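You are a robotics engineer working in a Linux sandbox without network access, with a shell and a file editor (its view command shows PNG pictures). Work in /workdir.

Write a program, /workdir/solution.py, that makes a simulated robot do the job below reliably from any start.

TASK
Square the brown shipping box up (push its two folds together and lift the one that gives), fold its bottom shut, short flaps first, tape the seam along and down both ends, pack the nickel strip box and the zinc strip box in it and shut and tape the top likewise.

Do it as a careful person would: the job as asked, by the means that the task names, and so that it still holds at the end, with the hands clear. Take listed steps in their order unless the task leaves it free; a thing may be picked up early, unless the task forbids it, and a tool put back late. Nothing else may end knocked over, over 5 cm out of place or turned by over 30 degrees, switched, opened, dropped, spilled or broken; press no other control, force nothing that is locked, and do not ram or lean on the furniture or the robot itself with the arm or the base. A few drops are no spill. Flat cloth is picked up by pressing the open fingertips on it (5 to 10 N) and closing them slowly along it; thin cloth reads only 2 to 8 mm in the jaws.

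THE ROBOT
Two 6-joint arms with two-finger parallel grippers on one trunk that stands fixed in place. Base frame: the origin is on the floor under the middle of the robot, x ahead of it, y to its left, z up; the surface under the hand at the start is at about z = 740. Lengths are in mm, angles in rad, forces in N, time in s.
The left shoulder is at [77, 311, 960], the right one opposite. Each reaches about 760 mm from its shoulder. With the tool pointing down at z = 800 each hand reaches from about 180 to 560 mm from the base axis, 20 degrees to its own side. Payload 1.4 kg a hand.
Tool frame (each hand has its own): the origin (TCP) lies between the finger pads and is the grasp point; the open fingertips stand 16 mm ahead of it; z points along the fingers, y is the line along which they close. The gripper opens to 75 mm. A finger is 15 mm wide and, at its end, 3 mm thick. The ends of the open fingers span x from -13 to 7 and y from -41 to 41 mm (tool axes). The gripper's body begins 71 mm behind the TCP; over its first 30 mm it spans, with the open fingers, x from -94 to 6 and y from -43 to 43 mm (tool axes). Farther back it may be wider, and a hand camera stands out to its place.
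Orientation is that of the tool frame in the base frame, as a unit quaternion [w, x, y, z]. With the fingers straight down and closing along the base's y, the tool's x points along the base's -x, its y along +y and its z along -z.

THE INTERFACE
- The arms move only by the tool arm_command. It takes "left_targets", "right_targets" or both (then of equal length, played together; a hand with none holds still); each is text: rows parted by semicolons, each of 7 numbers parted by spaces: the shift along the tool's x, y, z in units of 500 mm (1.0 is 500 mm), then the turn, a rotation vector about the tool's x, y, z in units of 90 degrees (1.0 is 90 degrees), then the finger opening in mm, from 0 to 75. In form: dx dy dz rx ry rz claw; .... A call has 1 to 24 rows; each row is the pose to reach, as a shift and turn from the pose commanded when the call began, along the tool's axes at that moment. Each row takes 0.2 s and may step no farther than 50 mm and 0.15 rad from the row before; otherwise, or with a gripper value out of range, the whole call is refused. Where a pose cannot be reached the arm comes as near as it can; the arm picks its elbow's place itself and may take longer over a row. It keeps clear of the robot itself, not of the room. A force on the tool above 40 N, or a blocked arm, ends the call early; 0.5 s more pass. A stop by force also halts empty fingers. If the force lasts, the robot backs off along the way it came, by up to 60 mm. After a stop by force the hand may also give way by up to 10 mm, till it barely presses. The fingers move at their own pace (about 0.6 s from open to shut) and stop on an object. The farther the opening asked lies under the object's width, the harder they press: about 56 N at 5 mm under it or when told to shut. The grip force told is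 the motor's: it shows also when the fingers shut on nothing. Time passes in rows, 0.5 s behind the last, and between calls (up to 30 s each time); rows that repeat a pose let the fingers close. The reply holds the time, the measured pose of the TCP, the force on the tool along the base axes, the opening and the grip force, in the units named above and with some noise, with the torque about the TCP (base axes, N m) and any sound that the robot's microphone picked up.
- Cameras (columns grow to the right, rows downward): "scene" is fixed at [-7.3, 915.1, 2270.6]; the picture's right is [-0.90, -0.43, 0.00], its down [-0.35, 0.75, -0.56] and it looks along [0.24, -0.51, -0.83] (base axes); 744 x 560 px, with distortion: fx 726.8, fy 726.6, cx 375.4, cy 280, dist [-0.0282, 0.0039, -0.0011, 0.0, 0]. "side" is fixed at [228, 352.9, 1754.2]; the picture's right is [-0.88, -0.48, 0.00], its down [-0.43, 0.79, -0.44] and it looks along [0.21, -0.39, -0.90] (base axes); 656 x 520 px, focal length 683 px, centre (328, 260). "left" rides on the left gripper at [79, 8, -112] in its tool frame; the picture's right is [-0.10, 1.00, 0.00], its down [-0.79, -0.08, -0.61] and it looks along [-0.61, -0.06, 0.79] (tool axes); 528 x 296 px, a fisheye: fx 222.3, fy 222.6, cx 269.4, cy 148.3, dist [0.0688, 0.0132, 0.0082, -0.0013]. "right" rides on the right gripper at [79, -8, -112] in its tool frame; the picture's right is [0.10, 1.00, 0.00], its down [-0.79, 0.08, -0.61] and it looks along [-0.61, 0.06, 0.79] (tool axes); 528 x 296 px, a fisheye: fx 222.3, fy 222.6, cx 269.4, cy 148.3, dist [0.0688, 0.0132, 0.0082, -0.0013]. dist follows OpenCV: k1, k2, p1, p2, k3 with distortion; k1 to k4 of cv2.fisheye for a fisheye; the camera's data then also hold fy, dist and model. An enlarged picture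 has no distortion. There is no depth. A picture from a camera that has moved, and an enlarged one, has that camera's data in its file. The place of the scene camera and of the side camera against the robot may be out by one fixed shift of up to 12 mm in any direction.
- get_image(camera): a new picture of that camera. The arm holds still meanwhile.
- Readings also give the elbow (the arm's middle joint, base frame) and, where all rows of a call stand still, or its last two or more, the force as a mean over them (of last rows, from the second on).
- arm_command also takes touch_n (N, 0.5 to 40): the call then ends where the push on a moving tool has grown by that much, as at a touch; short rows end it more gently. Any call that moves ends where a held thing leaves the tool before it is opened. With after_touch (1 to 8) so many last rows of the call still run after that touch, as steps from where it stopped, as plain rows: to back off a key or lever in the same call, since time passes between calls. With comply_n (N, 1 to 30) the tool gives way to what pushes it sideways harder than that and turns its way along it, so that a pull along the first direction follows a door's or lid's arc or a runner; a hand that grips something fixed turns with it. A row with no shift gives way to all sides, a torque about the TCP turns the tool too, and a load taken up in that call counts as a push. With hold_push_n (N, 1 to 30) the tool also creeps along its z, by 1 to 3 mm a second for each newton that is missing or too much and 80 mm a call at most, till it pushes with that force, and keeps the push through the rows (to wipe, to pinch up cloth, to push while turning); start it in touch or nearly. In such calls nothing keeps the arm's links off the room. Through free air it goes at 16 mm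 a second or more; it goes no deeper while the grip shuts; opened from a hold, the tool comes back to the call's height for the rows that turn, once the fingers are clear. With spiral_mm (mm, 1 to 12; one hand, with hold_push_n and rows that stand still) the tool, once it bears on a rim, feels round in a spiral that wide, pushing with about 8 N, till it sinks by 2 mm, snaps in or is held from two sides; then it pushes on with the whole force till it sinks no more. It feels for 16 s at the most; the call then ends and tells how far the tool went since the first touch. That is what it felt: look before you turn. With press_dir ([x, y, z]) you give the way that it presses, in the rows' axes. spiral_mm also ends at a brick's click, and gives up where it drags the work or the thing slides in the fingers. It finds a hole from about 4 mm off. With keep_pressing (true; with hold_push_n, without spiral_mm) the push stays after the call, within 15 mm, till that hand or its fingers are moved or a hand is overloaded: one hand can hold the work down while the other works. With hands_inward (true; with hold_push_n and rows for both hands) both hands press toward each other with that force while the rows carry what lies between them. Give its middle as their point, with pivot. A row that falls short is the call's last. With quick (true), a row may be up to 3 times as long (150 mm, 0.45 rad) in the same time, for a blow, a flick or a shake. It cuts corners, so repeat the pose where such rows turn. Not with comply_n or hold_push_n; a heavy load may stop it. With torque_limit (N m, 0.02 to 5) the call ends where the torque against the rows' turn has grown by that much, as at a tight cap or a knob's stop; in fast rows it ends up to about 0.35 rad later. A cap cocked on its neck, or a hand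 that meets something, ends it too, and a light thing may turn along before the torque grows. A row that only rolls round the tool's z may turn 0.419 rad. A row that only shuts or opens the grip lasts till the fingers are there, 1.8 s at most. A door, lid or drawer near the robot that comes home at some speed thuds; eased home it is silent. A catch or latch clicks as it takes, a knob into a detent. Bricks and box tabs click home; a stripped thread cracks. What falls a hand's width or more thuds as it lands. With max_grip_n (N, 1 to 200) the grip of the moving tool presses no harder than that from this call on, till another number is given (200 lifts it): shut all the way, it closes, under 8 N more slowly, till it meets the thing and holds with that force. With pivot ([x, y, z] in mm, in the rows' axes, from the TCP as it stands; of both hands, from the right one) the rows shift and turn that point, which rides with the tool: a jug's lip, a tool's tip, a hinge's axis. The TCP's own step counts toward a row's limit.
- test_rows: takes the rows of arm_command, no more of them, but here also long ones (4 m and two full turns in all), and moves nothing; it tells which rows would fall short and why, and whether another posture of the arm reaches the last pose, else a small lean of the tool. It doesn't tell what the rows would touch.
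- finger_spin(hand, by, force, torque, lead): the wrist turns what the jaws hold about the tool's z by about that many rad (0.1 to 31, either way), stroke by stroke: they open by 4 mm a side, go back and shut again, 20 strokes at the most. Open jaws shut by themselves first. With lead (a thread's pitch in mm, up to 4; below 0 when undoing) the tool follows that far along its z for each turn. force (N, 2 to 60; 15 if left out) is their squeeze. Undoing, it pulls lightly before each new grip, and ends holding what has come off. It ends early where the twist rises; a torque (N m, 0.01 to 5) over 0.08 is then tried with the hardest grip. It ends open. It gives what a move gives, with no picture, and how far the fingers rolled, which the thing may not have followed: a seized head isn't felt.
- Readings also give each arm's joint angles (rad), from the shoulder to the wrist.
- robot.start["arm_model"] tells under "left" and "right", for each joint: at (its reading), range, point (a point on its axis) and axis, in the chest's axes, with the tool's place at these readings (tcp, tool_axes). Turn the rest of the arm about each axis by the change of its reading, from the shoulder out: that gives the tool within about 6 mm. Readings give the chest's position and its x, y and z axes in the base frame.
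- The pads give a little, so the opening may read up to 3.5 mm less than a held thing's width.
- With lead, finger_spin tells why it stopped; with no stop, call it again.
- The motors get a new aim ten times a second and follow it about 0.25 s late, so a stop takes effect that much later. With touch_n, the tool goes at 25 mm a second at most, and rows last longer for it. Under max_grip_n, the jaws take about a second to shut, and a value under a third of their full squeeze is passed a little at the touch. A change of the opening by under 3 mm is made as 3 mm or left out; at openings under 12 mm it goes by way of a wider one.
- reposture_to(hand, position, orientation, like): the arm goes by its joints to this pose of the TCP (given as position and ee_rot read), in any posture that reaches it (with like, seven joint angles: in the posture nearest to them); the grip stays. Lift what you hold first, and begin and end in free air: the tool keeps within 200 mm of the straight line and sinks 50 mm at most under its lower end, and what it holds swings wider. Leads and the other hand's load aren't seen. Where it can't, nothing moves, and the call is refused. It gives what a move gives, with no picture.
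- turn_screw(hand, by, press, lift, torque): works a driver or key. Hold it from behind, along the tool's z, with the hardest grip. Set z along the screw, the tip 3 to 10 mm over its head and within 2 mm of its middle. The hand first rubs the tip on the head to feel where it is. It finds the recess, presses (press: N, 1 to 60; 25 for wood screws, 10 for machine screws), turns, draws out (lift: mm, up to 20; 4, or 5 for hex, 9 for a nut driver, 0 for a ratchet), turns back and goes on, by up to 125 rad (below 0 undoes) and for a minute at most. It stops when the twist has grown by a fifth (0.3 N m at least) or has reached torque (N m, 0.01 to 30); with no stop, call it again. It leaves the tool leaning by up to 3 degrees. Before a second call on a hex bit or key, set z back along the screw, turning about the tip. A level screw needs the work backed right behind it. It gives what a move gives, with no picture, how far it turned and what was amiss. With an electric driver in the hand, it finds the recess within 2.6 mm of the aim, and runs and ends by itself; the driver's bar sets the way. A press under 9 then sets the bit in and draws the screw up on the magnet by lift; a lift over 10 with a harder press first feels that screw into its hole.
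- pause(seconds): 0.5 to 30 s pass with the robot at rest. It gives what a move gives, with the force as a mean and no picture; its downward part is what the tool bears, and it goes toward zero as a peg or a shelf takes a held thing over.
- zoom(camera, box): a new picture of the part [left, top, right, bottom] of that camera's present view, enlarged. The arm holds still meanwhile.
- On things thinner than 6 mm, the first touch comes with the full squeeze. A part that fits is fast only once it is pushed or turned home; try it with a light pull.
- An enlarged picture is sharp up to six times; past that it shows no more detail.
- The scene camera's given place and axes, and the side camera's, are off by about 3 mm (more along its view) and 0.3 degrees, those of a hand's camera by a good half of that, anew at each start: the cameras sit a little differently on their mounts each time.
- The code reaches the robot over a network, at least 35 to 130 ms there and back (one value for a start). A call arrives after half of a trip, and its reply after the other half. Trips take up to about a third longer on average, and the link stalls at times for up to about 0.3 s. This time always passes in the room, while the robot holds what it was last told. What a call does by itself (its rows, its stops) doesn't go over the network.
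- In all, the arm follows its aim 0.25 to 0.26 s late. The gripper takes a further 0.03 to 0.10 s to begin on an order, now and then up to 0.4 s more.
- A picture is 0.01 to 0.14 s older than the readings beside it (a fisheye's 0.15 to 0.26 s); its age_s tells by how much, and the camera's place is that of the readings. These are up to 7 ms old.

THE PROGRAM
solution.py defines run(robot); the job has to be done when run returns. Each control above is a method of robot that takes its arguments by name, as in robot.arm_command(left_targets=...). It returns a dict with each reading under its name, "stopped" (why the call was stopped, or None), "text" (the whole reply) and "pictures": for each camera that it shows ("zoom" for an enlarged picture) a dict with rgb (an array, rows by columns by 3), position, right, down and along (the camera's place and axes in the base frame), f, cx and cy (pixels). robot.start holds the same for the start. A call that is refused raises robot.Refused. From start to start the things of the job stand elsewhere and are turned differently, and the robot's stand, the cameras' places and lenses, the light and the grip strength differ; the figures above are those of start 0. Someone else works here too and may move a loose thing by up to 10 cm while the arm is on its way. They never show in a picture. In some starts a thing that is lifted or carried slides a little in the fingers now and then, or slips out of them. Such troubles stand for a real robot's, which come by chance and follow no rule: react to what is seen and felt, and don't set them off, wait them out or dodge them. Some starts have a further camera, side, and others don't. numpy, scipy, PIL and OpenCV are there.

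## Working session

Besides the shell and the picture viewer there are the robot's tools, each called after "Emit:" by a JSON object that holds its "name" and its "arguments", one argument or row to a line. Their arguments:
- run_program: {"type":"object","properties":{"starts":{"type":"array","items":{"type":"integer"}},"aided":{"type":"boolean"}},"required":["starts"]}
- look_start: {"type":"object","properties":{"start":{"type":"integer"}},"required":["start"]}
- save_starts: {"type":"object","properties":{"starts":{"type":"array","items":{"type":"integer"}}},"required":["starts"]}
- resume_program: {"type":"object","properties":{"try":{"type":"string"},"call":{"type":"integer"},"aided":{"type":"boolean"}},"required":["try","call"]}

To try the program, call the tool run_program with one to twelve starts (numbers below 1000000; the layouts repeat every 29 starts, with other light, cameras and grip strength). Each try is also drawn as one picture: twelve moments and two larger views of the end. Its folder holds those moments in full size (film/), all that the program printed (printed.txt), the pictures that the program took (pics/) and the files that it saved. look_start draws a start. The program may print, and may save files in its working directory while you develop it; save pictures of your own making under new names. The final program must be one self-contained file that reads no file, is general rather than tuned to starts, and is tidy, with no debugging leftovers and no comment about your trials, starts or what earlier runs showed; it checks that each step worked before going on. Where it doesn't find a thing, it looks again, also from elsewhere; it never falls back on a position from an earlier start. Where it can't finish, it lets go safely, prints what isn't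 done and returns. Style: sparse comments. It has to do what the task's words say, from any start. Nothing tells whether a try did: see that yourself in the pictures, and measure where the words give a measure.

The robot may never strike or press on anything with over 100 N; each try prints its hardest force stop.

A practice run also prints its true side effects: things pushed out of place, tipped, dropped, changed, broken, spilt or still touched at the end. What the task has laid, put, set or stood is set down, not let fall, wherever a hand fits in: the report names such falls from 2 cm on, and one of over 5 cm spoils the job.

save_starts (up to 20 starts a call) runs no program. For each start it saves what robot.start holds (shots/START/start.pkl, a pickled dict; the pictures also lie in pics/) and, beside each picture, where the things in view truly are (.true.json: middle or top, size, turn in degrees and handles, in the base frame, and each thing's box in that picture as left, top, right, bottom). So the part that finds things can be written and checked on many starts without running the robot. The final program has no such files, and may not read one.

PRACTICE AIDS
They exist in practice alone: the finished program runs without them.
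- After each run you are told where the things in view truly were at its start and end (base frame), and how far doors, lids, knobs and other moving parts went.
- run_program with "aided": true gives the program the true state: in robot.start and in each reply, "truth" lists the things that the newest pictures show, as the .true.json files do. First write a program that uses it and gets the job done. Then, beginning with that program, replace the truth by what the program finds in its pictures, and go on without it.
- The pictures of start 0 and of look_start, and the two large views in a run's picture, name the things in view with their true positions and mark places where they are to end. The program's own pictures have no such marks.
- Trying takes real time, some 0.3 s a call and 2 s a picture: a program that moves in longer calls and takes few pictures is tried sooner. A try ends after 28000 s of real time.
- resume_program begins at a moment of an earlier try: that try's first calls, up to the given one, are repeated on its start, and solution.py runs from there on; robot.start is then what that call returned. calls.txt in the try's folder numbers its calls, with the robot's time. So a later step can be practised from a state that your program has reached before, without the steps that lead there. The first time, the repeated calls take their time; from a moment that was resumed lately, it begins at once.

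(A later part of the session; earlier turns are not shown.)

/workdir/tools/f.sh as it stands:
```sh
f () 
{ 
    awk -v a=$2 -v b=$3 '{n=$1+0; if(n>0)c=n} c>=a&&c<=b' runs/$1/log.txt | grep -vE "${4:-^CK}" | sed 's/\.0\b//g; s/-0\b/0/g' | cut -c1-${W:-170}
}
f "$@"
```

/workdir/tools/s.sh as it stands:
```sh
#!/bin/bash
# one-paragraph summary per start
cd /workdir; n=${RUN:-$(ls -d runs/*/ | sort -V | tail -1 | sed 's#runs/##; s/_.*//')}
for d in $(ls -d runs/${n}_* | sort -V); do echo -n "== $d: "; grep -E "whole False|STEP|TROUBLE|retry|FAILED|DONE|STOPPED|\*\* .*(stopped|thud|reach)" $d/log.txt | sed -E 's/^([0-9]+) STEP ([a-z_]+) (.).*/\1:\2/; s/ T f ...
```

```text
truly, at the end (base frame, mm): brown shipping box middle [385.0, -48.0, 787.0], turned 11.0 degrees; nickel strip box middle [434.0, -100.0, 765.0], turned -79.0 degrees; brown shipping box inside top [398.0, -119.0, 748.0], turned 11.0 degrees; zinc strip box middle [382.0, -117.0, 764.0], turned -79.0 degrees; brown shipping box back top flap middle [406.0, -162.0, 855.0], turned to 52.6 degrees (shut 90.0, open 0.0); brown shipping box left top flap middle [333.0, -131.0, 831.0], turned to 87.1 degrees (shut 90.0, open 0.0); brown shipping box back wall middle [412.0, -190.0, 787.0], turned to 90.3 degrees (shut 90.0, open 0.0); brown shipping box left wall middle [298.0, -138.0, 787.0], turned to 89.7 degrees (shut 90.0, open 0.0); brown shipping box front top flap middle [390.0, -76.0, 855.0], turned to 52.5 degrees (shut 90.0, open 0.0); brown shipping box right top flap middle [463.0, -107.0, 831.0], turned to 87.1 degrees (shut 90.0, open 0.0); brown shipping box left bottom flap middle [333.0, -131.0, 745.0], turned to 89.7 degrees (shut 90.0, open 0.0); brown shipping box back bottom flap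 middle [405.0, -155.0, 742.0], turned to 90.0 degrees (shut 90.0, open 0.0); brown shipping box front bottom flap middle [391.0, -84.0, 742.0], turned to 90.0 degrees (shut 90.0, open 0.0); brown shipping box right wall middle [498.0, -101.0, 787.0], turned to 89.7 degrees (shut 90.0, open 0.0); red tape gun middle [480.0, -539.0, 769.0], turned 6.0 degrees
truly, parts that move: brown shipping box back bottom flap turns from 90 (shut) to 0 (open) degrees: 0 at the start, -2.6 to 90.4 on the way, 90 at the end; brown shipping box back wall turns from 90 (shut) to 0 (open) degrees: 178 at the start, 45 to 178 on the way, 90.3 at the end; brown shipping box front bottom flap turns from 90 (shut) to 0 (open) degrees: 0 at the start, -0.9 to 90.3 on the way, 90 at the end; brown shipping box left bottom flap turns from 90 (shut) to 0 (open) degrees: 0 at the start, 0 to 142 on the way, 89.7 at the end; brown shipping box left wall turns from 90 (shut) to 0 (open) degrees: 2 at the start, 2 to 135 on the way, 89.7 at the end; brown shipping box back top flap turns from 90 (shut) to 0 (open) degrees: 0 at the start, -2.5 to 90.3 on the way, 52.6 at the end; brown shipping box front top flap turns from 90 (shut) to 0 (open) degrees: 0 at the start, -2.9 to 90.3 on the way, 52.5 at the end; brown shipping box left top flap turns from 90 (shut) to 0 (open) degrees: 0 at the start, 0 to 129.4 on the way, 87.1 at the end

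start 105: the program ran to its end; ended at 1257 s after 595 calls; force stops 0; side effects: none; picture: runs/103_start105/film.png
truly, at the start (base frame, mm): brown shipping box middle [363.0, -40.0, 742.0], turned -74.0 degrees; nickel strip box middle [290.0, 216.0, 758.0], turned 47.0 degrees; brown shipping box inside top [325.0, -52.0, 813.0], turned -74.0 degrees; zinc strip box middle [484.0, 155.0, 758.0], turned 33.0 degrees; brown shipping box left bottom flap middle [281.0, -33.0, 748.0], turned to 0.0 degrees (shut 90.0, open 0.0); brown shipping box front bottom flap middle [285.0, -63.0, 742.0], turned to 0.0 degrees (shut 90.0, open 0.0); brown shipping box left wall middle [355.0, -12.0, 748.0], turned to 2.0 degrees (shut 90.0, open 0.0); brown shipping box back bottom flap middle [325.0, -198.0, 751.0], turned to 0.0 degrees (shut 90.0, open 0.0); brown shipping box left top flap middle [429.0, 10.0, 748.0], turned to 0.0 degrees (shut 90.0, open 0.0); brown shipping box back wall middle [403.0, -175.0, 751.0], turned to 178.0 degrees (shut 90.0, open 0.0); brown shipping box right bottom flap middle [337.0, -225.0, 744.0], turned to -0.0 degrees (shut 90.0, open 0.0); brown shipping box front top flap middle [442.0, -18.0, 742.0], turned to 0.0 degrees (shut 90.0, open 0.0); brown shipping box right wall middle [411.0, -204.0, 744.0], turned to 2.0 degrees (shut 90.0, open 0.0); brown shipping box back top flap middle [481.0, -152.0, 751.0], turned to 0.0 degrees (shut 90.0, open 0.0); brown shipping box right top flap middle [485.0, -182.0, 744.0], turned to -0.0 degrees (shut 90.0, open 0.0); box leaflet middle [674.0, -54.0, 873.0], turned -93.0 degrees
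truly, at the end (base frame, mm): brown shipping box middle [402.0, -68.0, 856.0], turned -169.0 degrees; nickel strip box middle [290.0, 216.0, 758.0], turned 47.0 degrees; brown shipping box inside top [416.0, -138.0, 896.0], turned -169.0 degrees; zinc strip box middle [528.0, 252.0, 758.0], turned 1.0 degrees; brown shipping box back bottom flap middle [426.0, -205.0, 938.0], turned to 7.6 degrees (shut 90.0, open 0.0); brown shipping box right bottom flap middle [349.0, -152.0, 901.0], turned to 86.0 degrees (shut 90.0, open 0.0); brown shipping box right wall middle [314.0, -159.0, 856.0], turned to 88.6 degrees (shut 90.0, open 0.0); brown shipping box back wall middle [427.0, -209.0, 856.0], turned to 91.4 degrees (shut 90.0, open 0.0); red tape gun middle [362.0, -333.0, 769.0], turned 21.0 degrees; brown shipping box front bottom flap middle [407.0, -96.0, 924.0], turned to 52.7 degrees (shut 90.0, open 0.0); brown shipping box right top flap middle [314.0, -159.0, 779.0], turned to 0.0 degrees (shut 90.0, open 0.0); brown shipping box back top flap middle [427.0, -208.0, 775.0], turned to 1.5 degrees (shut 90.0, open 0.0); brown shipping box left bottom flap middle [479.0, -125.0, 899.0], turned to 88.0 degrees (shut 90.0, open 0.0); brown shipping box left wall middle [514.0, -118.0, 856.0], turned to 88.6 degrees (shut 90.0, open 0.0); brown shipping box front top flap middle [402.0, -68.0, 775.0], turned to -0.1 degrees (shut 90.0, open 0.0); brown shipping box left top flap middle [514.0, -118.0, 779.0], turned to 0.0 degrees (shut 90.0, open 0.0)
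truly, parts that move: brown shipping box left bottom flap turns from 90 (shut) to 0 (open) degrees: 0 at the start, 0 to 141.9 on the way, 88 at the end; brown shipping box front bottom flap turns from 90 (shut) to 0 (open) degrees: 0 at the start, -0.7 to 90.3 on the way, 52.7 at the end; brown shipping box left wall turns from 90 (shut) to 0 (open) degrees: 2 at the start, 2 to 135 on the way, 88.6 at the end; brown shipping box back bottom flap turns from 90 (shut) to 0 (open) degrees: 0 at the start, -2.6 to 19.5 on the way, 7.6 at the end; brown shipping box left top flap turns from 90 (shut) to 0 (open) degrees: 0 at the start, 0 to 0 on the way, 0 at the end; brown shipping box back wall turns from 90 (shut) to 0 (open) degrees: 178 at the start, 45 to 178 on the way, 91.4 at the end; brown shipping box right bottom flap turns from 90 (shut) to 0 (open) degrees: -0 at the start, -0 to 143.6 on the way, 86 at the end; brown shipping box front top flap turns from 90 (shut) to 0 (open) degrees: 0 at the start, -2.7 to 6.8 on the way, -0.1 at the end

start 68: the program ran to its end; ended at 2617 s after 1367 calls; force stops 0; side effects: none; picture: runs/103_start68/film.png
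truly, at the start (base frame, mm): brown shipping box middle [452.0, -91.0, 742.0], turned -106.0 degrees; nickel strip box middle [375.0, 137.0, 758.0], turned -178.0 degrees; brown shipping box inside top [414.0, -80.0, 813.0], turned -106.0 degrees; zinc strip box middle [552.0, 120.0, 758.0], turned 119.0 degrees; red tape gun middle [439.0, -438.0, 769.0], turned 5.0 degrees; brown shipping box left bottom flap middle [386.0, -41.0, 748.0], turned to 0.0 degrees (shut 90.0, open 0.0); brown shipping box front bottom flap middle [374.0, -68.0, 742.0], turned to 0.0 degrees (shut 90.0, open 0.0); brown shipping box left wall middle [460.0, -62.0, 748.0], turned to 2.0 degrees (shut 90.0, open 0.0); brown shipping box right wall middle [405.0, -255.0, 744.0], turned to 2.0 degrees (shut 90.0, open 0.0); brown shipping box right top flap middle [479.0, -276.0, 744.0], turned to -0.0 degrees (shut 90.0, open 0.0); brown shipping box right bottom flap middle [330.0, -233.0, 744.0], turned to -0.0 degrees (shut 90.0, open 0.0); brown shipping box back wall middle [413.0, -225.0, 751.0], turned to 178.0 degrees (shut 90.0, open 0.0); brown shipping box left top flap middle [534.0, -84.0, 748.0], turned to 0.0 degrees (shut 90.0, open 0.0); brown shipping box back top flap middle [491.0, -248.0, 751.0], turned to 0.0 degrees (shut 90.0, open 0.0); brown shipping box back bottom flap middle [335.0, -203.0, 751.0], turned to 0.0 degrees (shut 90.0, open 0.0); brown shipping box front top flap middle [530.0, -114.0, 742.0], turned to 0.0 degrees (shut 90.0, open 0.0)
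truly, at the end (base frame, mm): brown shipping box middle [437.0, -272.0, 787.0], turned -178.0 degrees; nickel strip box middle [401.0, -212.0, 765.0], turned -88.0 degrees; brown shipping box inside top [434.0, -201.0, 748.0], turned -178.0 degrees; zinc strip box middle [465.0, -199.0, 765.0], turned 91.0 degrees; brown shipping box front top flap middle [436.0, -244.0, 855.0], turned to 52.4 degrees (shut 90.0, open 0.0); brown shipping box right top flap middle [368.0, -203.0, 831.0], turned to 87.0 degrees (shut 90.0, open 0.0); brown shipping box right wall middle [332.0, -204.0, 787.0], turned to 89.8 degrees (shut 90.0, open 0.0); brown shipping box back top flap middle [432.0, -157.0, 855.0], turned to 51.8 degrees (shut 90.0, open 0.0); brown shipping box right bottom flap middle [368.0, -203.0, 745.0], turned to 89.7 degrees (shut 90.0, open 0.0); brown shipping box left top flap middle [500.0, -198.0, 831.0], turned to 87.0 degrees (shut 90.0, open 0.0); brown shipping box front bottom flap middle [435.0, -237.0, 742.0], turned to 90.0 degrees (shut 90.0, open 0.0); brown shipping box back wall middle [431.0, -129.0, 787.0], turned to 90.2 degrees (shut 90.0, open 0.0); brown shipping box back bottom flap middle [432.0, -164.0, 742.0], turned to 90.0 degrees (shut 90.0, open 0.0); brown shipping box left wall middle [535.0, -196.0, 787.0], turned to 89.8 degrees (shut 90.0, open 0.0); brown shipping box left bottom flap middle [500.0, -198.0, 745.0], turned to 89.7 degrees (shut 90.0, open 0.0); red tape gun middle [517.0, -443.0, 769.0], turned 7.0 degrees
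truly, parts that move: brown shipping box left bottom flap turns from 90 (shut) to 0 (open) degrees: 0 at the start, 0 to 142.7 on the way, 89.7 at the end; brown shipping box front bottom flap turns from 90 (shut) to 0 (open) degrees: 0 at the start, -0.7 to 90.3 on the way, 90 at the end; brown shipping box left wall turns from 90 (shut) to 0 (open) degrees: 2 at the start, 2 to 135 on the way, 89.8 at the end; brown shipping box right wall turns from 90 (shut) to 0 (open) degrees: 2 at the start, 2 to 135 on the way, 89.8 at the end; brown shipping box right top flap turns from 90 (shut) to 0 (open) degrees: -0 at the start, -0 to 129.3 on the way, 87 at the end; brown shipping box right bottom flap turns from 90 (shut) to 0 (open) degrees: -0 at the start, -0 to 144.5 on the way, 89.7 at the end; brown shipping box back wall turns from 90 (shut) to 0 (open) degrees: 178 at the start, 45 to 178 on the way, 90.2 at the end; brown shipping box left top flap turns from 90 (shut) to 0 (open) degrees: 0 at the start, 0 to 129.3 on the way, 87 at the end

start 72: the program ran to its end; ended at 1291 s after 356 calls; force stops 0; side effects: none; picture: runs/103_start72/film.png
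truly, at the start (base frame, mm): brown shipping box middle [404.0, -153.0, 742.0], turned -81.0 degrees; nickel strip box middle [315.0, 91.0, 758.0], turned -105.0 degrees; brown shipping box inside top [365.0, -158.0, 813.0], turned -81.0 degrees; zinc strip box middle [475.0, 106.0, 758.0], turned 25.0 degrees; brown shipping box left bottom flap middle [323.0, -134.0, 748.0], turned to 0.0 degrees (shut 90.0, open 0.0); brown shipping box front bottom flap middle [324.0, -165.0, 742.0], turned to 0.0 degrees (shut 90.0, open 0.0); brown shipping box left wall middle [399.0, -123.0, 748.0], turned to 2.0 degrees (shut 90.0, open 0.0); brown shipping box back bottom flap middle [345.0, -303.0, 751.0], turned to 0.0 degrees (shut 90.0, open 0.0); brown shipping box back wall middle [425.0, -291.0, 751.0], turned to 178.0 degrees (shut 90.0, open 0.0); brown shipping box left top flap middle [476.0, -111.0, 748.0], turned to 0.0 degrees (shut 90.0, open 0.0); brown shipping box front top flap middle [484.0, -140.0, 742.0], turned to 0.0 degrees (shut 90.0, open 0.0); brown shipping box right bottom flap middle [353.0, -332.0, 744.0], turned to -0.0 degrees (shut 90.0, open 0.0); brown shipping box right wall middle [430.0, -321.0, 744.0], turned to 2.0 degrees (shut 90.0, open 0.0); brown shipping box back top flap middle [505.0, -279.0, 751.0], turned to 0.0 degrees (shut 90.0, open 0.0); brown shipping box right top flap middle [506.0, -309.0, 744.0], turned to -0.0 degrees (shut 90.0, open 0.0); box leaflet middle [707.0, -78.0, 873.0], turned -79.0 degrees
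truly, at the end (base frame, mm): brown shipping box middle [304.0, -96.0, 856.0], turned -100.0 degrees; nickel strip box middle [306.0, 152.0, 758.0], turned 90.0 degrees; brown shipping box inside top [374.0, -108.0, 896.0], turned -100.0 degrees; zinc strip box middle [460.0, 177.0, 758.0], turned 0.0 degrees; brown shipping box right bottom flap middle [364.0, -177.0, 900.0], turned to 87.1 degrees (shut 90.0, open 0.0); brown shipping box right wall middle [357.0, -211.0, 856.0], turned to 87.5 degrees (shut 90.0, open 0.0); brown shipping box front bottom flap middle [304.0, -96.0, 938.0], turned to 0.0 degrees (shut 90.0, open 0.0); brown shipping box back bottom flap middle [444.0, -126.0, 938.0], turned to 0.1 degrees (shut 90.0, open 0.0); brown shipping box right top flap middle [356.0, -211.0, 779.0], turned to 0.0 degrees (shut 90.0, open 0.0); brown shipping box back wall middle [444.0, -126.0, 856.0], turned to 92.5 degrees (shut 90.0, open 0.0); brown shipping box left bottom flap middle [384.0, -46.0, 901.0], turned to 86.3 degrees (shut 90.0, open 0.0); brown shipping box front top flap middle [304.0, -96.0, 775.0], turned to 0.3 degrees (shut 90.0, open 0.0); brown shipping box back top flap middle [443.0, -126.0, 775.0], turned to 1.5 degrees (shut 90.0, open 0.0); red tape gun middle [492.0, -480.0, 769.0], turned -4.0 degrees; brown shipping box left wall middle [391.0, -11.0, 856.0], turned to 87.5 degrees (shut 90.0, open 0.0); brown shipping box left top flap middle [391.0, -11.0, 779.0], turned to 0.0 degrees (shut 90.0, open 0.0)
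truly, parts that move: brown shipping box left bottom flap turns from 90 (shut) to 0 (open) degrees: 0 at the start, 0 to 142.8 on the way, 86.3 at the end; brown shipping box front bottom flap turns from 90 (shut) to 0 (open) degrees: 0 at the start, 0 to 0.1 on the way, 0 at the end; brown shipping box left wall turns from 90 (shut) to 0 (open) degrees: 2 at the start, 2 to 135 on the way, 87.5 at the end; brown shipping box back bottom flap turns from 90 (shut) to 0 (open) degrees: 0 at the start, -2 to 0.2 on the way, 0.1 at the end; brown shipping box back wall turns from 90 (shut) to 0 (open) degrees: 178 at the start, 45 to 178 on the way, 92.5 at the end; brown shipping box left top flap turns from 90 (shut) to 0 (open) degrees: 0 at the start, 0 to 0 on the way, 0 at the end; brown shipping box front top flap turns from 90 (shut) to 0 (open) degrees: 0 at the start, 0 to 3.1 on the way, 0.3 at the end; brown shipping box right bottom flap turns from 90 (shut) to 0 (open) degrees: -0 at the start, -0 to 144.1 on the way, 87.1 at the end

start 65: the program ran to its end; ended at 1846 s after 677 calls; force stops 0; side effects: none; picture: runs/103_start65/film.png
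truly, at the start (base frame, mm): brown shipping box middle [410.0, -128.0, 742.0], turned -73.0 degrees; nickel strip box middle [425.0, 120.0, 758.0], turned -4.0 degrees; brown shipping box inside top [372.0, -140.0, 813.0], turned -73.0 degrees; zinc strip box middle [568.0, 70.0, 758.0], turned -123.0 degrees; brown shipping box left bottom flap middle [327.0, -123.0, 748.0], turned to 0.0 degrees (shut 90.0, open 0.0); brown shipping box front bottom flap middle [332.0, -153.0, 742.0], turned to 0.0 degrees (shut 90.0, open 0.0); brown shipping box left wall middle [401.0, -100.0, 748.0], turned to 2.0 degrees (shut 90.0, open 0.0); brown shipping box back bottom flap middle [374.0, -286.0, 751.0], turned to 0.0 degrees (shut 90.0, open 0.0); brown shipping box back wall middle [452.0, -262.0, 751.0], turned to 178.0 degrees (shut 90.0, open 0.0); brown shipping box left top flap middle [475.0, -76.0, 748.0], turned to 0.0 degrees (shut 90.0, open 0.0); brown shipping box right bottom flap middle [387.0, -314.0, 744.0], turned to -0.0 degrees (shut 90.0, open 0.0); brown shipping box front top flap middle [488.0, -104.0, 742.0], turned to 0.0 degrees (shut 90.0, open 0.0); brown shipping box right wall middle [461.0, -291.0, 744.0], turned to 2.0 degrees (shut 90.0, open 0.0); brown shipping box back top flap middle [530.0, -237.0, 751.0], turned to 0.0 degrees (shut 90.0, open 0.0)
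truly, at the end (base frame, mm): brown shipping box middle [329.0, -77.0, 787.0], turned 83.0 degrees; nickel strip box middle [395.0, -66.0, 764.0], turned -6.0 degrees; brown shipping box inside top [400.0, -86.0, 748.0], turned 83.0 degrees; zinc strip box middle [393.0, -121.0, 765.0], turned -7.0 degrees; brown shipping box left top flap middle [391.0, -151.0, 837.0], turned to 78.0 degrees (shut 90.0, open 0.0); brown shipping box left wall middle [388.0, -185.0, 787.0], turned to 88.6 degrees (shut 90.0, open 0.0); brown shipping box front top flap middle [329.0, -77.0, 869.0], turned to 0.4 degrees (shut 90.0, open 0.0); brown shipping box back top flap middle [472.0, -92.0, 869.0], turned to -0.1 degrees (shut 90.0, open 0.0); brown shipping box left bottom flap middle [391.0, -150.0, 745.0], turned to 89.7 degrees (shut 90.0, open 0.0); brown shipping box back wall middle [472.0, -92.0, 787.0], turned to 91.4 degrees (shut 90.0, open 0.0); brown shipping box front bottom flap middle [365.0, -81.0, 742.0], turned to 90.0 degrees (shut 90.0, open 0.0); brown shipping box right top flap middle [410.0, -19.0, 831.0], turned to 87.0 degrees (shut 90.0, open 0.0); brown shipping box back bottom flap middle [437.0, -88.0, 742.0], turned to 90.0 degrees (shut 90.0, open 0.0); red tape gun middle [558.0, -452.0, 769.0], turned 2.0 degrees; brown shipping box right wall middle [414.0, 17.0, 787.0], turned to 88.6 degrees (shut 90.0, open 0.0); brown shipping box right bottom flap middle [410.0, -19.0, 745.0], turned to 89.7 degrees (shut 90.0, open 0.0)
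truly, parts that move: brown shipping box left bottom flap turns from 90 (shut) to 0 (open) degrees: 0 at the start, 0 to 142.7 on the way, 89.7 at the end; brown shipping box front bottom flap turns from 90 (shut) to 0 (open) degrees: 0 at the start, -0.3 to 90.3 on the way, 90 at the end; brown shipping box left wall turns from 90 (shut) to 0 (open) degrees: 2 at the start, 2 to 135 on the way, 88.6 at the end; brown shipping box back bottom flap turns from 90 (shut) to 0 (open) degrees: 0 at the start, -2 to 90.4 on the way, 90 at the end; brown shipping box back wall turns from 90 (shut) to 0 (open) degrees: 178 at the start, 45 to 178 on the way, 91.4 at the end; brown shipping box left top flap turns from 90 (shut) to 0 (open) degrees: 0 at the start, 0 to 129.4 on the way, 78 at the end; brown shipping box right bottom flap turns from 90 (shut) to 0 (open) degrees: -0 at the start, -0 to 143.4 on the way, 89.7 at the end; brown shipping box front top flap turns from 90 (shut) to 0 (open) degrees: 0 at the start, -1.3 to 3 on the way, 0.4 at the end

start 89: the program ran to its end; ended at 1601 s after 750 calls; force stops 0; side effects: none; picture: runs/103_start89/film.png
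truly, at the start (base frame, mm): brown shipping box middle [377.0, -64.0, 742.0], turned -62.0 degrees; nickel strip box middle [370.0, 113.0, 758.0], turned 147.0 degrees; brown shipping box inside top [342.0, -83.0, 813.0], turned -62.0 degrees; zinc strip box middle [560.0, 111.0, 758.0], turned 104.0 degrees; brown shipping box left bottom flap middle [295.0, -74.0, 748.0], turned to 0.0 degrees (shut 90.0, open 0.0); brown shipping box front bottom flap middle [305.0, -102.0, 742.0], turned to 0.0 degrees (shut 90.0, open 0.0); brown shipping box left wall middle [363.0, -38.0, 748.0], turned to 2.0 degrees (shut 90.0, open 0.0); brown shipping box back bottom flap middle [371.0, -226.0, 751.0], turned to 0.0 degrees (shut 90.0, open 0.0); brown shipping box back wall middle [443.0, -188.0, 751.0], turned to 178.0 degrees (shut 90.0, open 0.0); brown shipping box right bottom flap middle [388.0, -251.0, 744.0], turned to -0.0 degrees (shut 90.0, open 0.0); brown shipping box left top flap middle [432.0, -1.0, 748.0], turned to 0.0 degrees (shut 90.0, open 0.0); brown shipping box front top flap middle [449.0, -26.0, 742.0], turned to 0.0 degrees (shut 90.0, open 0.0); brown shipping box right wall middle [457.0, -215.0, 744.0], turned to 2.0 degrees (shut 90.0, open 0.0); brown shipping box back top flap middle [514.0, -150.0, 751.0], turned to 0.0 degrees (shut 90.0, open 0.0); brown shipping box right top flap middle [525.0, -178.0, 744.0], turned to -0.0 degrees (shut 90.0, open 0.0); red tape gun middle [519.0, -381.0, 769.0], turned 0.0 degrees
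truly, at the end (base frame, mm): brown shipping box middle [457.0, 57.0, 856.0], turned 150.0 degrees; nickel strip box middle [307.0, 204.0, 758.0], turned 91.0 degrees; brown shipping box inside top [421.0, -6.0, 896.0], turned 150.0 degrees; zinc strip box middle [555.0, 207.0, 758.0], turned 91.0 degrees; brown shipping box back bottom flap middle [381.0, -63.0, 938.0], turned to 3.6 degrees (shut 90.0, open 0.0); brown shipping box back wall middle [380.0, -65.0, 856.0], turned to 92.7 degrees (shut 90.0, open 0.0); brown shipping box right wall middle [330.0, 46.0, 856.0], turned to 87.3 degrees (shut 90.0, open 0.0); brown shipping box right bottom flap middle [360.0, 27.0, 900.0], turned to 87.0 degrees (shut 90.0, open 0.0); brown shipping box front bottom flap middle [443.0, 32.0, 925.0], turned to 51.0 degrees (shut 90.0, open 0.0); brown shipping box left bottom flap middle [477.0, -36.0, 899.0], turned to 88.6 degrees (shut 90.0, open 0.0); brown shipping box back top flap middle [380.0, -65.0, 775.0], turned to -0.4 degrees (shut 90.0, open 0.0); brown shipping box right top flap middle [330.0, 47.0, 779.0], turned to 0.0 degrees (shut 90.0, open 0.0); red tape gun middle [549.0, -390.0, 769.0], turned 0.0 degrees; brown shipping box left wall middle [507.0, -55.0, 856.0], turned to 87.3 degrees (shut 90.0, open 0.0); brown shipping box front top flap middle [456.0, 56.0, 775.0], turned to 1.6 degrees (shut 90.0, open 0.0); brown shipping box left top flap middle [507.0, -55.0, 779.0], turned to 0.0 degrees (shut 90.0, open 0.0)
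truly, parts that move: brown shipping box left bottom flap turns from 90 (shut) to 0 (open) degrees: 0 at the start, 0 to 141.7 on the way, 88.6 at the end; brown shipping box front bottom flap turns from 90 (shut) to 0 (open) degrees: 0 at the start, -0.8 to 90.4 on the way, 51 at the end; brown shipping box left wall turns from 90 (shut) to 0 (open) degrees: 2 at the start, 2 to 135 on the way, 87.3 at the end; brown shipping box back bottom flap turns from 90 (shut) to 0 (open) degrees: 0 at the start, -2 to 16.6 on the way, 3.6 at the end; brown shipping box back wall turns from 90 (shut) to 0 (open) degrees: 178 at the start, 45 to 178 on the way, 92.7 at the end; brown shipping box right bottom flap turns from 90 (shut) to 0 (open) degrees: -0 at the start, -0 to 143.8 on the way, 87 at the end; brown shipping box left top flap turns from 90 (shut) to 0 (open) degrees: 0 at the start, 0 to 0 on the way, 0 at the end; brown shipping box front top flap turns from 90 (shut) to 0 (open) degrees: 0 at the start, -0.5 to 6.4 on the way, 1.6 at the end

start 90: the program ran to its end; ended at 1610 s after 825 calls; force stops 0; side effects: none; picture: runs/103_start90/film.png
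truly, at the start (base frame, mm): brown shipping box middle [379.0, -132.0, 742.0], turned -3.0 degrees; nickel strip box middle [305.0, 58.0, 758.0], turned -115.0 degrees; brown shipping box inside top [377.0, -171.0, 813.0], turned -3.0 degrees; zinc strip box middle [501.0, 96.0, 758.0], turned 38.0 degrees; brown shipping box left bottom flap middle [345.0, -207.0, 748.0], turned to 0.0 degrees (shut 90.0, open 0.0); brown shipping box front bottom flap middle [375.0, -213.0, 742.0], turned to 0.0 degrees (shut 90.0, open 0.0); brown shipping box left wall middle [349.0, -130.0, 748.0], turned to 2.0 degrees (shut 90.0, open 0.0); brown shipping box left top flap middle [353.0, -53.0, 748.0], turned to 0.0 degrees (shut 90.0, open 0.0); brown shipping box front top flap middle [383.0, -50.0, 742.0], turned to 0.0 degrees (shut 90.0, open 0.0); brown shipping box back bottom flap middle [514.0, -220.0, 751.0], turned to 0.0 degrees (shut 90.0, open 0.0); brown shipping box back wall middle [518.0, -139.0, 751.0], turned to 178.0 degrees (shut 90.0, open 0.0); brown shipping box back top flap middle [523.0, -57.0, 751.0], turned to 0.0 degrees (shut 90.0, open 0.0); brown shipping box right top flap middle [552.0, -63.0, 744.0], turned to -0.0 degrees (shut 90.0, open 0.0); red tape gun middle [496.0, -489.0, 769.0], turned -3.0 degrees; box leaflet middle [733.0, -82.0, 873.0], turned -90.0 degrees
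truly, at the end (base frame, mm): brown shipping box middle [469.0, -116.0, 787.0], turned 0.0 degrees; nickel strip box middle [489.0, -180.0, 764.0], turned -90.0 degrees; brown shipping box inside top [469.0, -187.0, 748.0], turned 0.0 degrees; zinc strip box middle [431.0, -188.0, 765.0], turned -91.0 degrees; brown shipping box left top flap middle [403.0, -187.0, 829.0], turned to 90.0 degrees (shut 90.0, open 0.0); brown shipping box left wall middle [367.0, -187.0, 787.0], turned to 89.9 degrees (shut 90.0, open 0.0); brown shipping box back top flap middle [469.0, -224.0, 833.0], turned to 90.1 degrees (shut 90.0, open 0.0); brown shipping box back wall middle [469.0, -259.0, 787.0], turned to 90.1 degrees (shut 90.0, open 0.0); brown shipping box front top flap middle [469.0, -151.0, 833.0], turned to 90.3 degrees (shut 90.0, open 0.0); brown shipping box left bottom flap middle [403.0, -187.0, 745.0], turned to 89.7 degrees (shut 90.0, open 0.0); brown shipping box right top flap middle [535.0, -188.0, 829.0], turned to 90.0 degrees (shut 90.0, open 0.0); brown shipping box back bottom flap middle [469.0, -224.0, 742.0], turned to 90.0 degrees (shut 90.0, open 0.0); brown shipping box front bottom flap middle [469.0, -151.0, 742.0], turned to 90.0 degrees (shut 90.0, open 0.0); brown shipping box right wall middle [571.0, -188.0, 787.0], turned to 89.9 degrees (shut 90.0, open 0.0); red tape gun middle [519.0, -499.0, 769.0], turned -5.0 degrees
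truly, parts that move: brown shipping box left bottom flap turns from 90 (shut) to 0 (open) degrees: 0 at the start, 0 to 143.3 on the way, 89.7 at the end; brown shipping box front bottom flap turns from 90 (shut) to 0 (open) degrees: 0 at the start, -0.5 to 90.3 on the way, 90 at the end; brown shipping box left wall turns from 90 (shut) to 0 (open) degrees: 2 at the start, 2 to 135 on the way, 89.9 at the end; brown shipping box left top flap turns from 90 (shut) to 0 (open) degrees: 0 at the start, 0 to 129.4 on the way, 90 at the end; brown shipping box front top flap turns from 90 (shut) to 0 (open) degrees: 0 at the start, -1.9 to 90.3 on the way, 90.3 at the end; brown shipping box back bottom flap turns from 90 (shut) to 0 (open) degrees: 0 at the start, -2 to 90.3 on the way, 90 at the end; brown shipping box back wall turns from 90 (shut) to 0 (open) degrees: 178 at the start, 45 to 178 on the way, 90.1 at the end; brown shipping box back top flap turns from 90 (shut) to 0 (open) degrees: 0 at the start, -1.8 to 90.3 on the way, 90.1 at the end
```

```bash
cd /workdir; N=70 tools/s.sh
```

```text
== runs/103_start65: 49:drag|99:open|129:up|147:fs|165:sh|181:seal|360:over|410:pack|440:pack|470:pack|479:sh|495:fs|513:fs|531:fs|549:fs|567:fs|585:fs|603:fs|621:fs|639:fs|657:fs|FAILED a step keeps failing|
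== runs/103_start68: 49:drag|98:open|146:up|164:fs|182:fs|200:fs|218:fs|236:fs|254:sh|271:seal|471:over|520:pack|550:pack|581:pack|590:sh|606:fs|624:sh|641:seal|735 TROUBLE the roller has left the seam|752:slide_box|775:slide_box|795:slide_box|815:seal|900 TROUBLE the roller has left the seam|917:slide_box|940:slide_box|961:seal|1042 TROUBLE the roller has left the seam|1059:slide_box|1082:slide_box|1103:seal|1183 TROUBLE the roller has left the seam|1200:slide_box|1223:slide_box|1243:seal|1324 TROUBLE the roller has left the seam|1342:slide_box|FAILED a step keeps failing|
== runs/103_start72: 49:drag|71 retry the nickel has been moved|110:drag|126:open|156:up|174:fs|192:fs|210:fs|228:fs|246:fs|264:fs|282:fs|300:fs|318:fs|336:fs|FAILED a step keeps failing|
== runs/103_start88: 49:drag|99:drag|131:open|194:up|213:fs|231:fs|249:fs|267:fs|285:fs|303:fs|321:fs|339:sh|357:seal|556:over|603:pack|651:pack|684:pack|693:sh|709:fs|727:sh|743:sh|759:seal|956 TROUBLE the roller has left the seam|973:slide_box|994:seal|DONE|
== runs/103_start89: 49:drag|98:open|128:up|146:fs|164:sh|180:seal|235 TROUBLE the tape does not stick to the box|252:slide_box|257 TROUBLE the box has been moved|266:slide_box|296:slide_box|316:seal|367 TROUBLE the tape does not stick to the box|384:slide_box|389 TROUBLE the box has been moved|398:slide_box|428:slide_box|448:seal|503 TROUBLE the tape does not stick to the box|520:slide_box|544:seal|600 TROUBLE the tape does not stick to the box|617:slide_box|622 TROUBLE the box has been moved|631:slide_box|661:seal|717 TROUBLE the tape does not stick to the box|734:slide_box|739 TROUBLE the box has been moved|FAILED a step keeps failing|
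== runs/103_start90: 49:drag|98:drag|114:open|144:up|162:fs|180:fs|198:fs|216:sh|233:seal|419:over|468:pack|497:pack|528:pack|537:sh|553:fs|571:sh|587:sh|603:seal|DONE|
== runs/103_start91: 49:drag|98:open|128:up|146:fs|164:sh|180:seal|380:over|427:pack|438 TROUBLE the nickel was not found|445:pack|456 TROUBLE the nickel was not found|463:pack|474 TROUBLE the nickel was not found|481:pack|492 TROUBLE the nickel was not found|499:pack|510 TROUBLE the nickel was not found|517:pack|528 TROUBLE the nickel was not found|535:pack|546 TROUBLE the nickel was not found|553:pack|564 TROUBLE the nickel was not found|571:pack|582 TROUBLE the nickel was not found|589:pack|600 TROUBLE the nickel was not found|FAILED a step keeps failing|
== runs/103_start92: 49:drag|99:open|145:up|163:fs|181:sh|197:seal|389:over|438:pack|468:pack|516:pack|525:sh|541:fs|559:sh|575:sh|591:seal|685 TROUBLE the roller has left the seam|703:slide_box|727:slide_box|748:seal|830 TROUBLE the roller has left the seam|848:slide_box|871:slide_box|891:slide_box|911:seal|993 TROUBLE the roller has left the seam|1011:slide_box|1035:slide_box|1055:seal|1137 TROUBLE the roller has left the seam|1155:slide_box|1179:slide_box|1200:seal|1282 TROUBLE the roller has left the seam|1300:slide_box|FAILED a step keeps failing|
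== runs/103_start95: 49:drag|99:open|129:up|148:fs|166:sh|182:seal|383:over|431:pack|462:pack|492:pack|501:sh|517:fs|535:sh|551:seal|661 TROUBLE the roller has left the seam|678:slide_box|699:slide_box|719:seal|DONE|
== runs/103_start102: 49:drag|98:open|144:up|162:fs|180:sh|196:seal|391:over|440:pack|470:pack|519:pack|530 TROUBLE the nickel was not found|538:pack|547:sh|563:fs|581:fs|599:sh|615:sh|631:seal|724 TROUBLE the roller has left the seam|744:slide_box|768:seal|857 TROUBLE the roller has left the seam|875:slide_box|899:slide_box|919:seal|1003 TROUBLE the roller has left the seam|1021:slide_box|1045:seal|1132 TROUBLE the roller has left the seam|1150:slide_box|1174:slide_box|1195:seal|1280 TROUBLE the roller has left the seam|1298:slide_box|1321:slide_box|FAILED a step keeps failing|
== runs/103_start105: 49:drag|81:open|127:up|145:fs|163:sh|179:seal|247 TROUBLE the tape does not stick to the box|256 ** reach right the arm can't take that pose from this posture|267:slide_box|272 TROUBLE the box has been moved|281:slide_box|312:slide_box|332:slide_box|352:seal|408 TROUBLE the tape does not stick to the box|411 retry row 17 (right hand): the held thing left the tool; |420:slide_box|442:slide_box|465:slide_box|488:slide_box|511:slide_box|535:seal|544 TROUBLE the long flaps do not go down|553:seal|562 TROUBLE the long flaps do not go down|571:slide_box|FAILED a step keeps failing|
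== runs/103_start106: 49:drag|98:drag|130:open|176:up|195:fs|213:sh|229:seal|389 ** reach right row 1 (row 1: joint 2, 6 at its end (1 is at the shoulder); short by 25.0 mm and 0.122 rad)|399 TROUBLE the roller has left the seam|418:slide_box|440:slide_box|460:seal|632 whole False|648:slide_box|669:slide_box|689:slide_box|710:slide_box|731:seal|915:over|963:pack|993:pack|1022:pack|1031:sh|1047:fs|1065:sh|1081:seal|1101 ** reach left the arm would meet the robot's body|1103 ** reach left the arm would meet the robot's body|1260 ** reach right the arm would meet the robot's body|1269 ** reach right the arm would meet the robot's body|1270 ** reach right the arm would meet the robot's body|1299 ** reach right the arm would meet the robot's body|DONE|
```

```bash
cd /workdir; tools/f.sh 103_start72 156 232; echo; tools/f.sh 103_start65 479 535
```

```text
156 box side (412.9,-70.2,-8.8,90) 0.91 322
156 box side (414.3,-64.3,-8.3,2.5) 0.41 142
156 box side (413.2,-70.6,-8.2,12.8) 0.41 144
156 box side (411.9,-70.1,-8.6,46.5) 0.37 136
156 box side (412.2,-70.2,-8.7,80.8) 0.64 241
     T front(412,-69,742) yaw -99 tilt 0 shear 90 B 0/0/0/0 T 0/0/0/0
156 STEP stand_up side
160 confirm (1.6,3,0.1) 0.82 [[118 160] [81 109] [134 135]]
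174 box bottom (342.5,-104,77.9,87.7,0.5,6.8,2.7,0.1) 0.84 263
174 box side (384.9,-110.7,-12.5,106.6) 0.34 154
     T front(273,-86,856) yaw -102 tilt 90 shear 88 B 0/0/0/0 T 0/0/1/0
174 site bottom flaps (345.1,-105.8,77.5) 24.4 24.8
174 STEP fold_short bottom
179 confirm (-1.5,0.5,0.4) 0.75 [[113 130] [122 133] [54 123]]
182 short (-38.2,67.9,-46.1) (-38,-69.2,-46.1)
192 box bottom (347.2,-105,77.8,87.8,2,78,1.9,79.9) 0.81 286
192 box bottom (347.4,-104.8,77.8,88,0.4,78,1.5,18.6) 0.82 277
192 box bottom (347.2,-104.9,77.8,87.9,2.2,0,1.9,80) 0.82 282
192 box bottom (347.3,-104.7,77.8,88,0.6,0,1.4,18.8) 0.83 275
     T front(276,-88,856) yaw -102 tilt 90 shear 88 B 86/86/0/0 T 0/0/0/1
192 site bottom flaps (345.1,-105.8,77.5) 25.3 24.8
192 STEP fold_short bottom
197 confirm (-2.3,0.4,0.4) 0.67 [[100 137] [99 122] [48 109]]
200 short (-36.4,69.5,-45.2) (-39.7,-70.6,-44.5)
210 box bottom (349.4,-104.9,77.8,87.8,2.2,78,1.7,77.5) 0.80 281
210 box bottom (349.6,-104.7,77.8,87.9,0.4,78,1.5,17.6) 0.81 274
210 box bottom (349.4,-104.9,77.8,87.9,2.2,0,1.7,77.5) 0.81 280
210 box bottom (349.6,-104.7,77.8,87.9,0.4,0,1.5,17.7) 0.81 273
     T front(278,-89,856) yaw -102 tilt 90 shear 88 B 86/87/0/0 T 0/0/0/2
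210 site bottom flaps (345.1,-105.8,77.5) 25.6 24.8
210 STEP fold_short bottom
215 confirm (-2.1,0.2,0.3) 0.67 [[100 137] [100 123] [48 109]]
218 short (-36.6,69.2,-44.9) (-39.7,-70.3,-45.7)
228 box bottom (351.6,-105.2,78,87.7,1.9,78,1.7,77.6) 0.80 283
228 box bottom (351.7,-105,78,87.7,0.4,78,1.3,18.2) 0.80 276
228 box bottom (351.6,-105.1,78,87.8,1.9,0,1.7,77.6) 0.80 282
228 box bottom (351.7,-105,78,87.8,0.5,0,1.3,18.3) 0.80 274
     T front(280,-89,856) yaw -102 tilt 90 shear 88 B 86/87/0/0 T 0/0/0/2
228 site bottom flaps (345.1,-105.8,77.5) 25.6 24.8
228 STEP fold_short bottom

479 box top (383.2,-92.4,0.9,90.8,0.3,2.3,0.3,1) 0.99 294
     T front(380,-19,787) yaw -1 tilt 90 shear 88 B 90/90/90/90 T 0/0/-1/0
479 site top flaps (400,-83,86.7) -163.2 34.4
479 STEP shift_box top
479 shift right [1 0 86.7 15] 46.6
483 confirm (0.3,0.2,0.3) 0.96 [[110 113] [75 83] [125 127]]
495 box top (401.9,-87.6,82.2,92.1,2.5,2.9,-2.9,1.6) 0.98 217
495 box top (422.6,-108.1,1.2,83.3,5.2,30.9,-18.7,0.5) 0.36 98
     T front(328,-78,787) yaw 83 tilt 90 shear 88 B 90/90/90/90 T 0/0/1/0
495 site top flaps (400,-83,86.7) 34.4 34.4
495 STEP fold_short top
500 confirm (0,1.1,0.3) 0.90 [[79 97] [86 93] [67 67]]
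503 short (-38.7,59.9,-36.6) (-37.8,-62.2,-34.6)
513 box top (402,-85.2,82.6,92.2,2.8,77.5,0.7,78.6) 0.93 271
513 box top (402,-85.1,82.6,92.2,3.1,77.5,0.7,6) 0.87 236
513 box top (401.8,-85.2,82.6,92.1,2.6,1.1,1.1,78.5) 0.94 260
513 box top (401.8,-85.3,82.7,92.1,3.1,1.1,1.3,6) 0.88 224
     T front(329,-78,787) yaw 83 tilt 90 shear 88 B 90/90/90/90 T 78/78/1/0
513 site top flaps (400,-83,86.7) 34.4 34.4
513 STEP fold_short top
518 confirm (-1.4,0.2,0.1) 0.85 [[97 116] [73 93] [64 65]]
521 short (-38.6,59.8,-35.1) (-38.4,-63.3,-34.9)
531 box top (402,-85.2,82.5,92.1,2.8,77.7,0.6,78.6) 0.93 272
531 box top (402,-85.2,82.6,92.1,3.2,77.7,0.7,6.6) 0.88 236
531 box top (401.9,-85.2,82.6,92,2.7,1.2,0.8,78.5) 0.94 259
531 box top (401.8,-85.3,82.6,91.9,3.1,1.1,1.2,5.1) 0.86 224
     T front(329,-78,787) yaw 83 tilt 90 shear 88 B 90/90/90/90 T 78/78/1/0
531 site top flaps (400,-83,86.7) 34.4 34.4
531 STEP fold_short top
```

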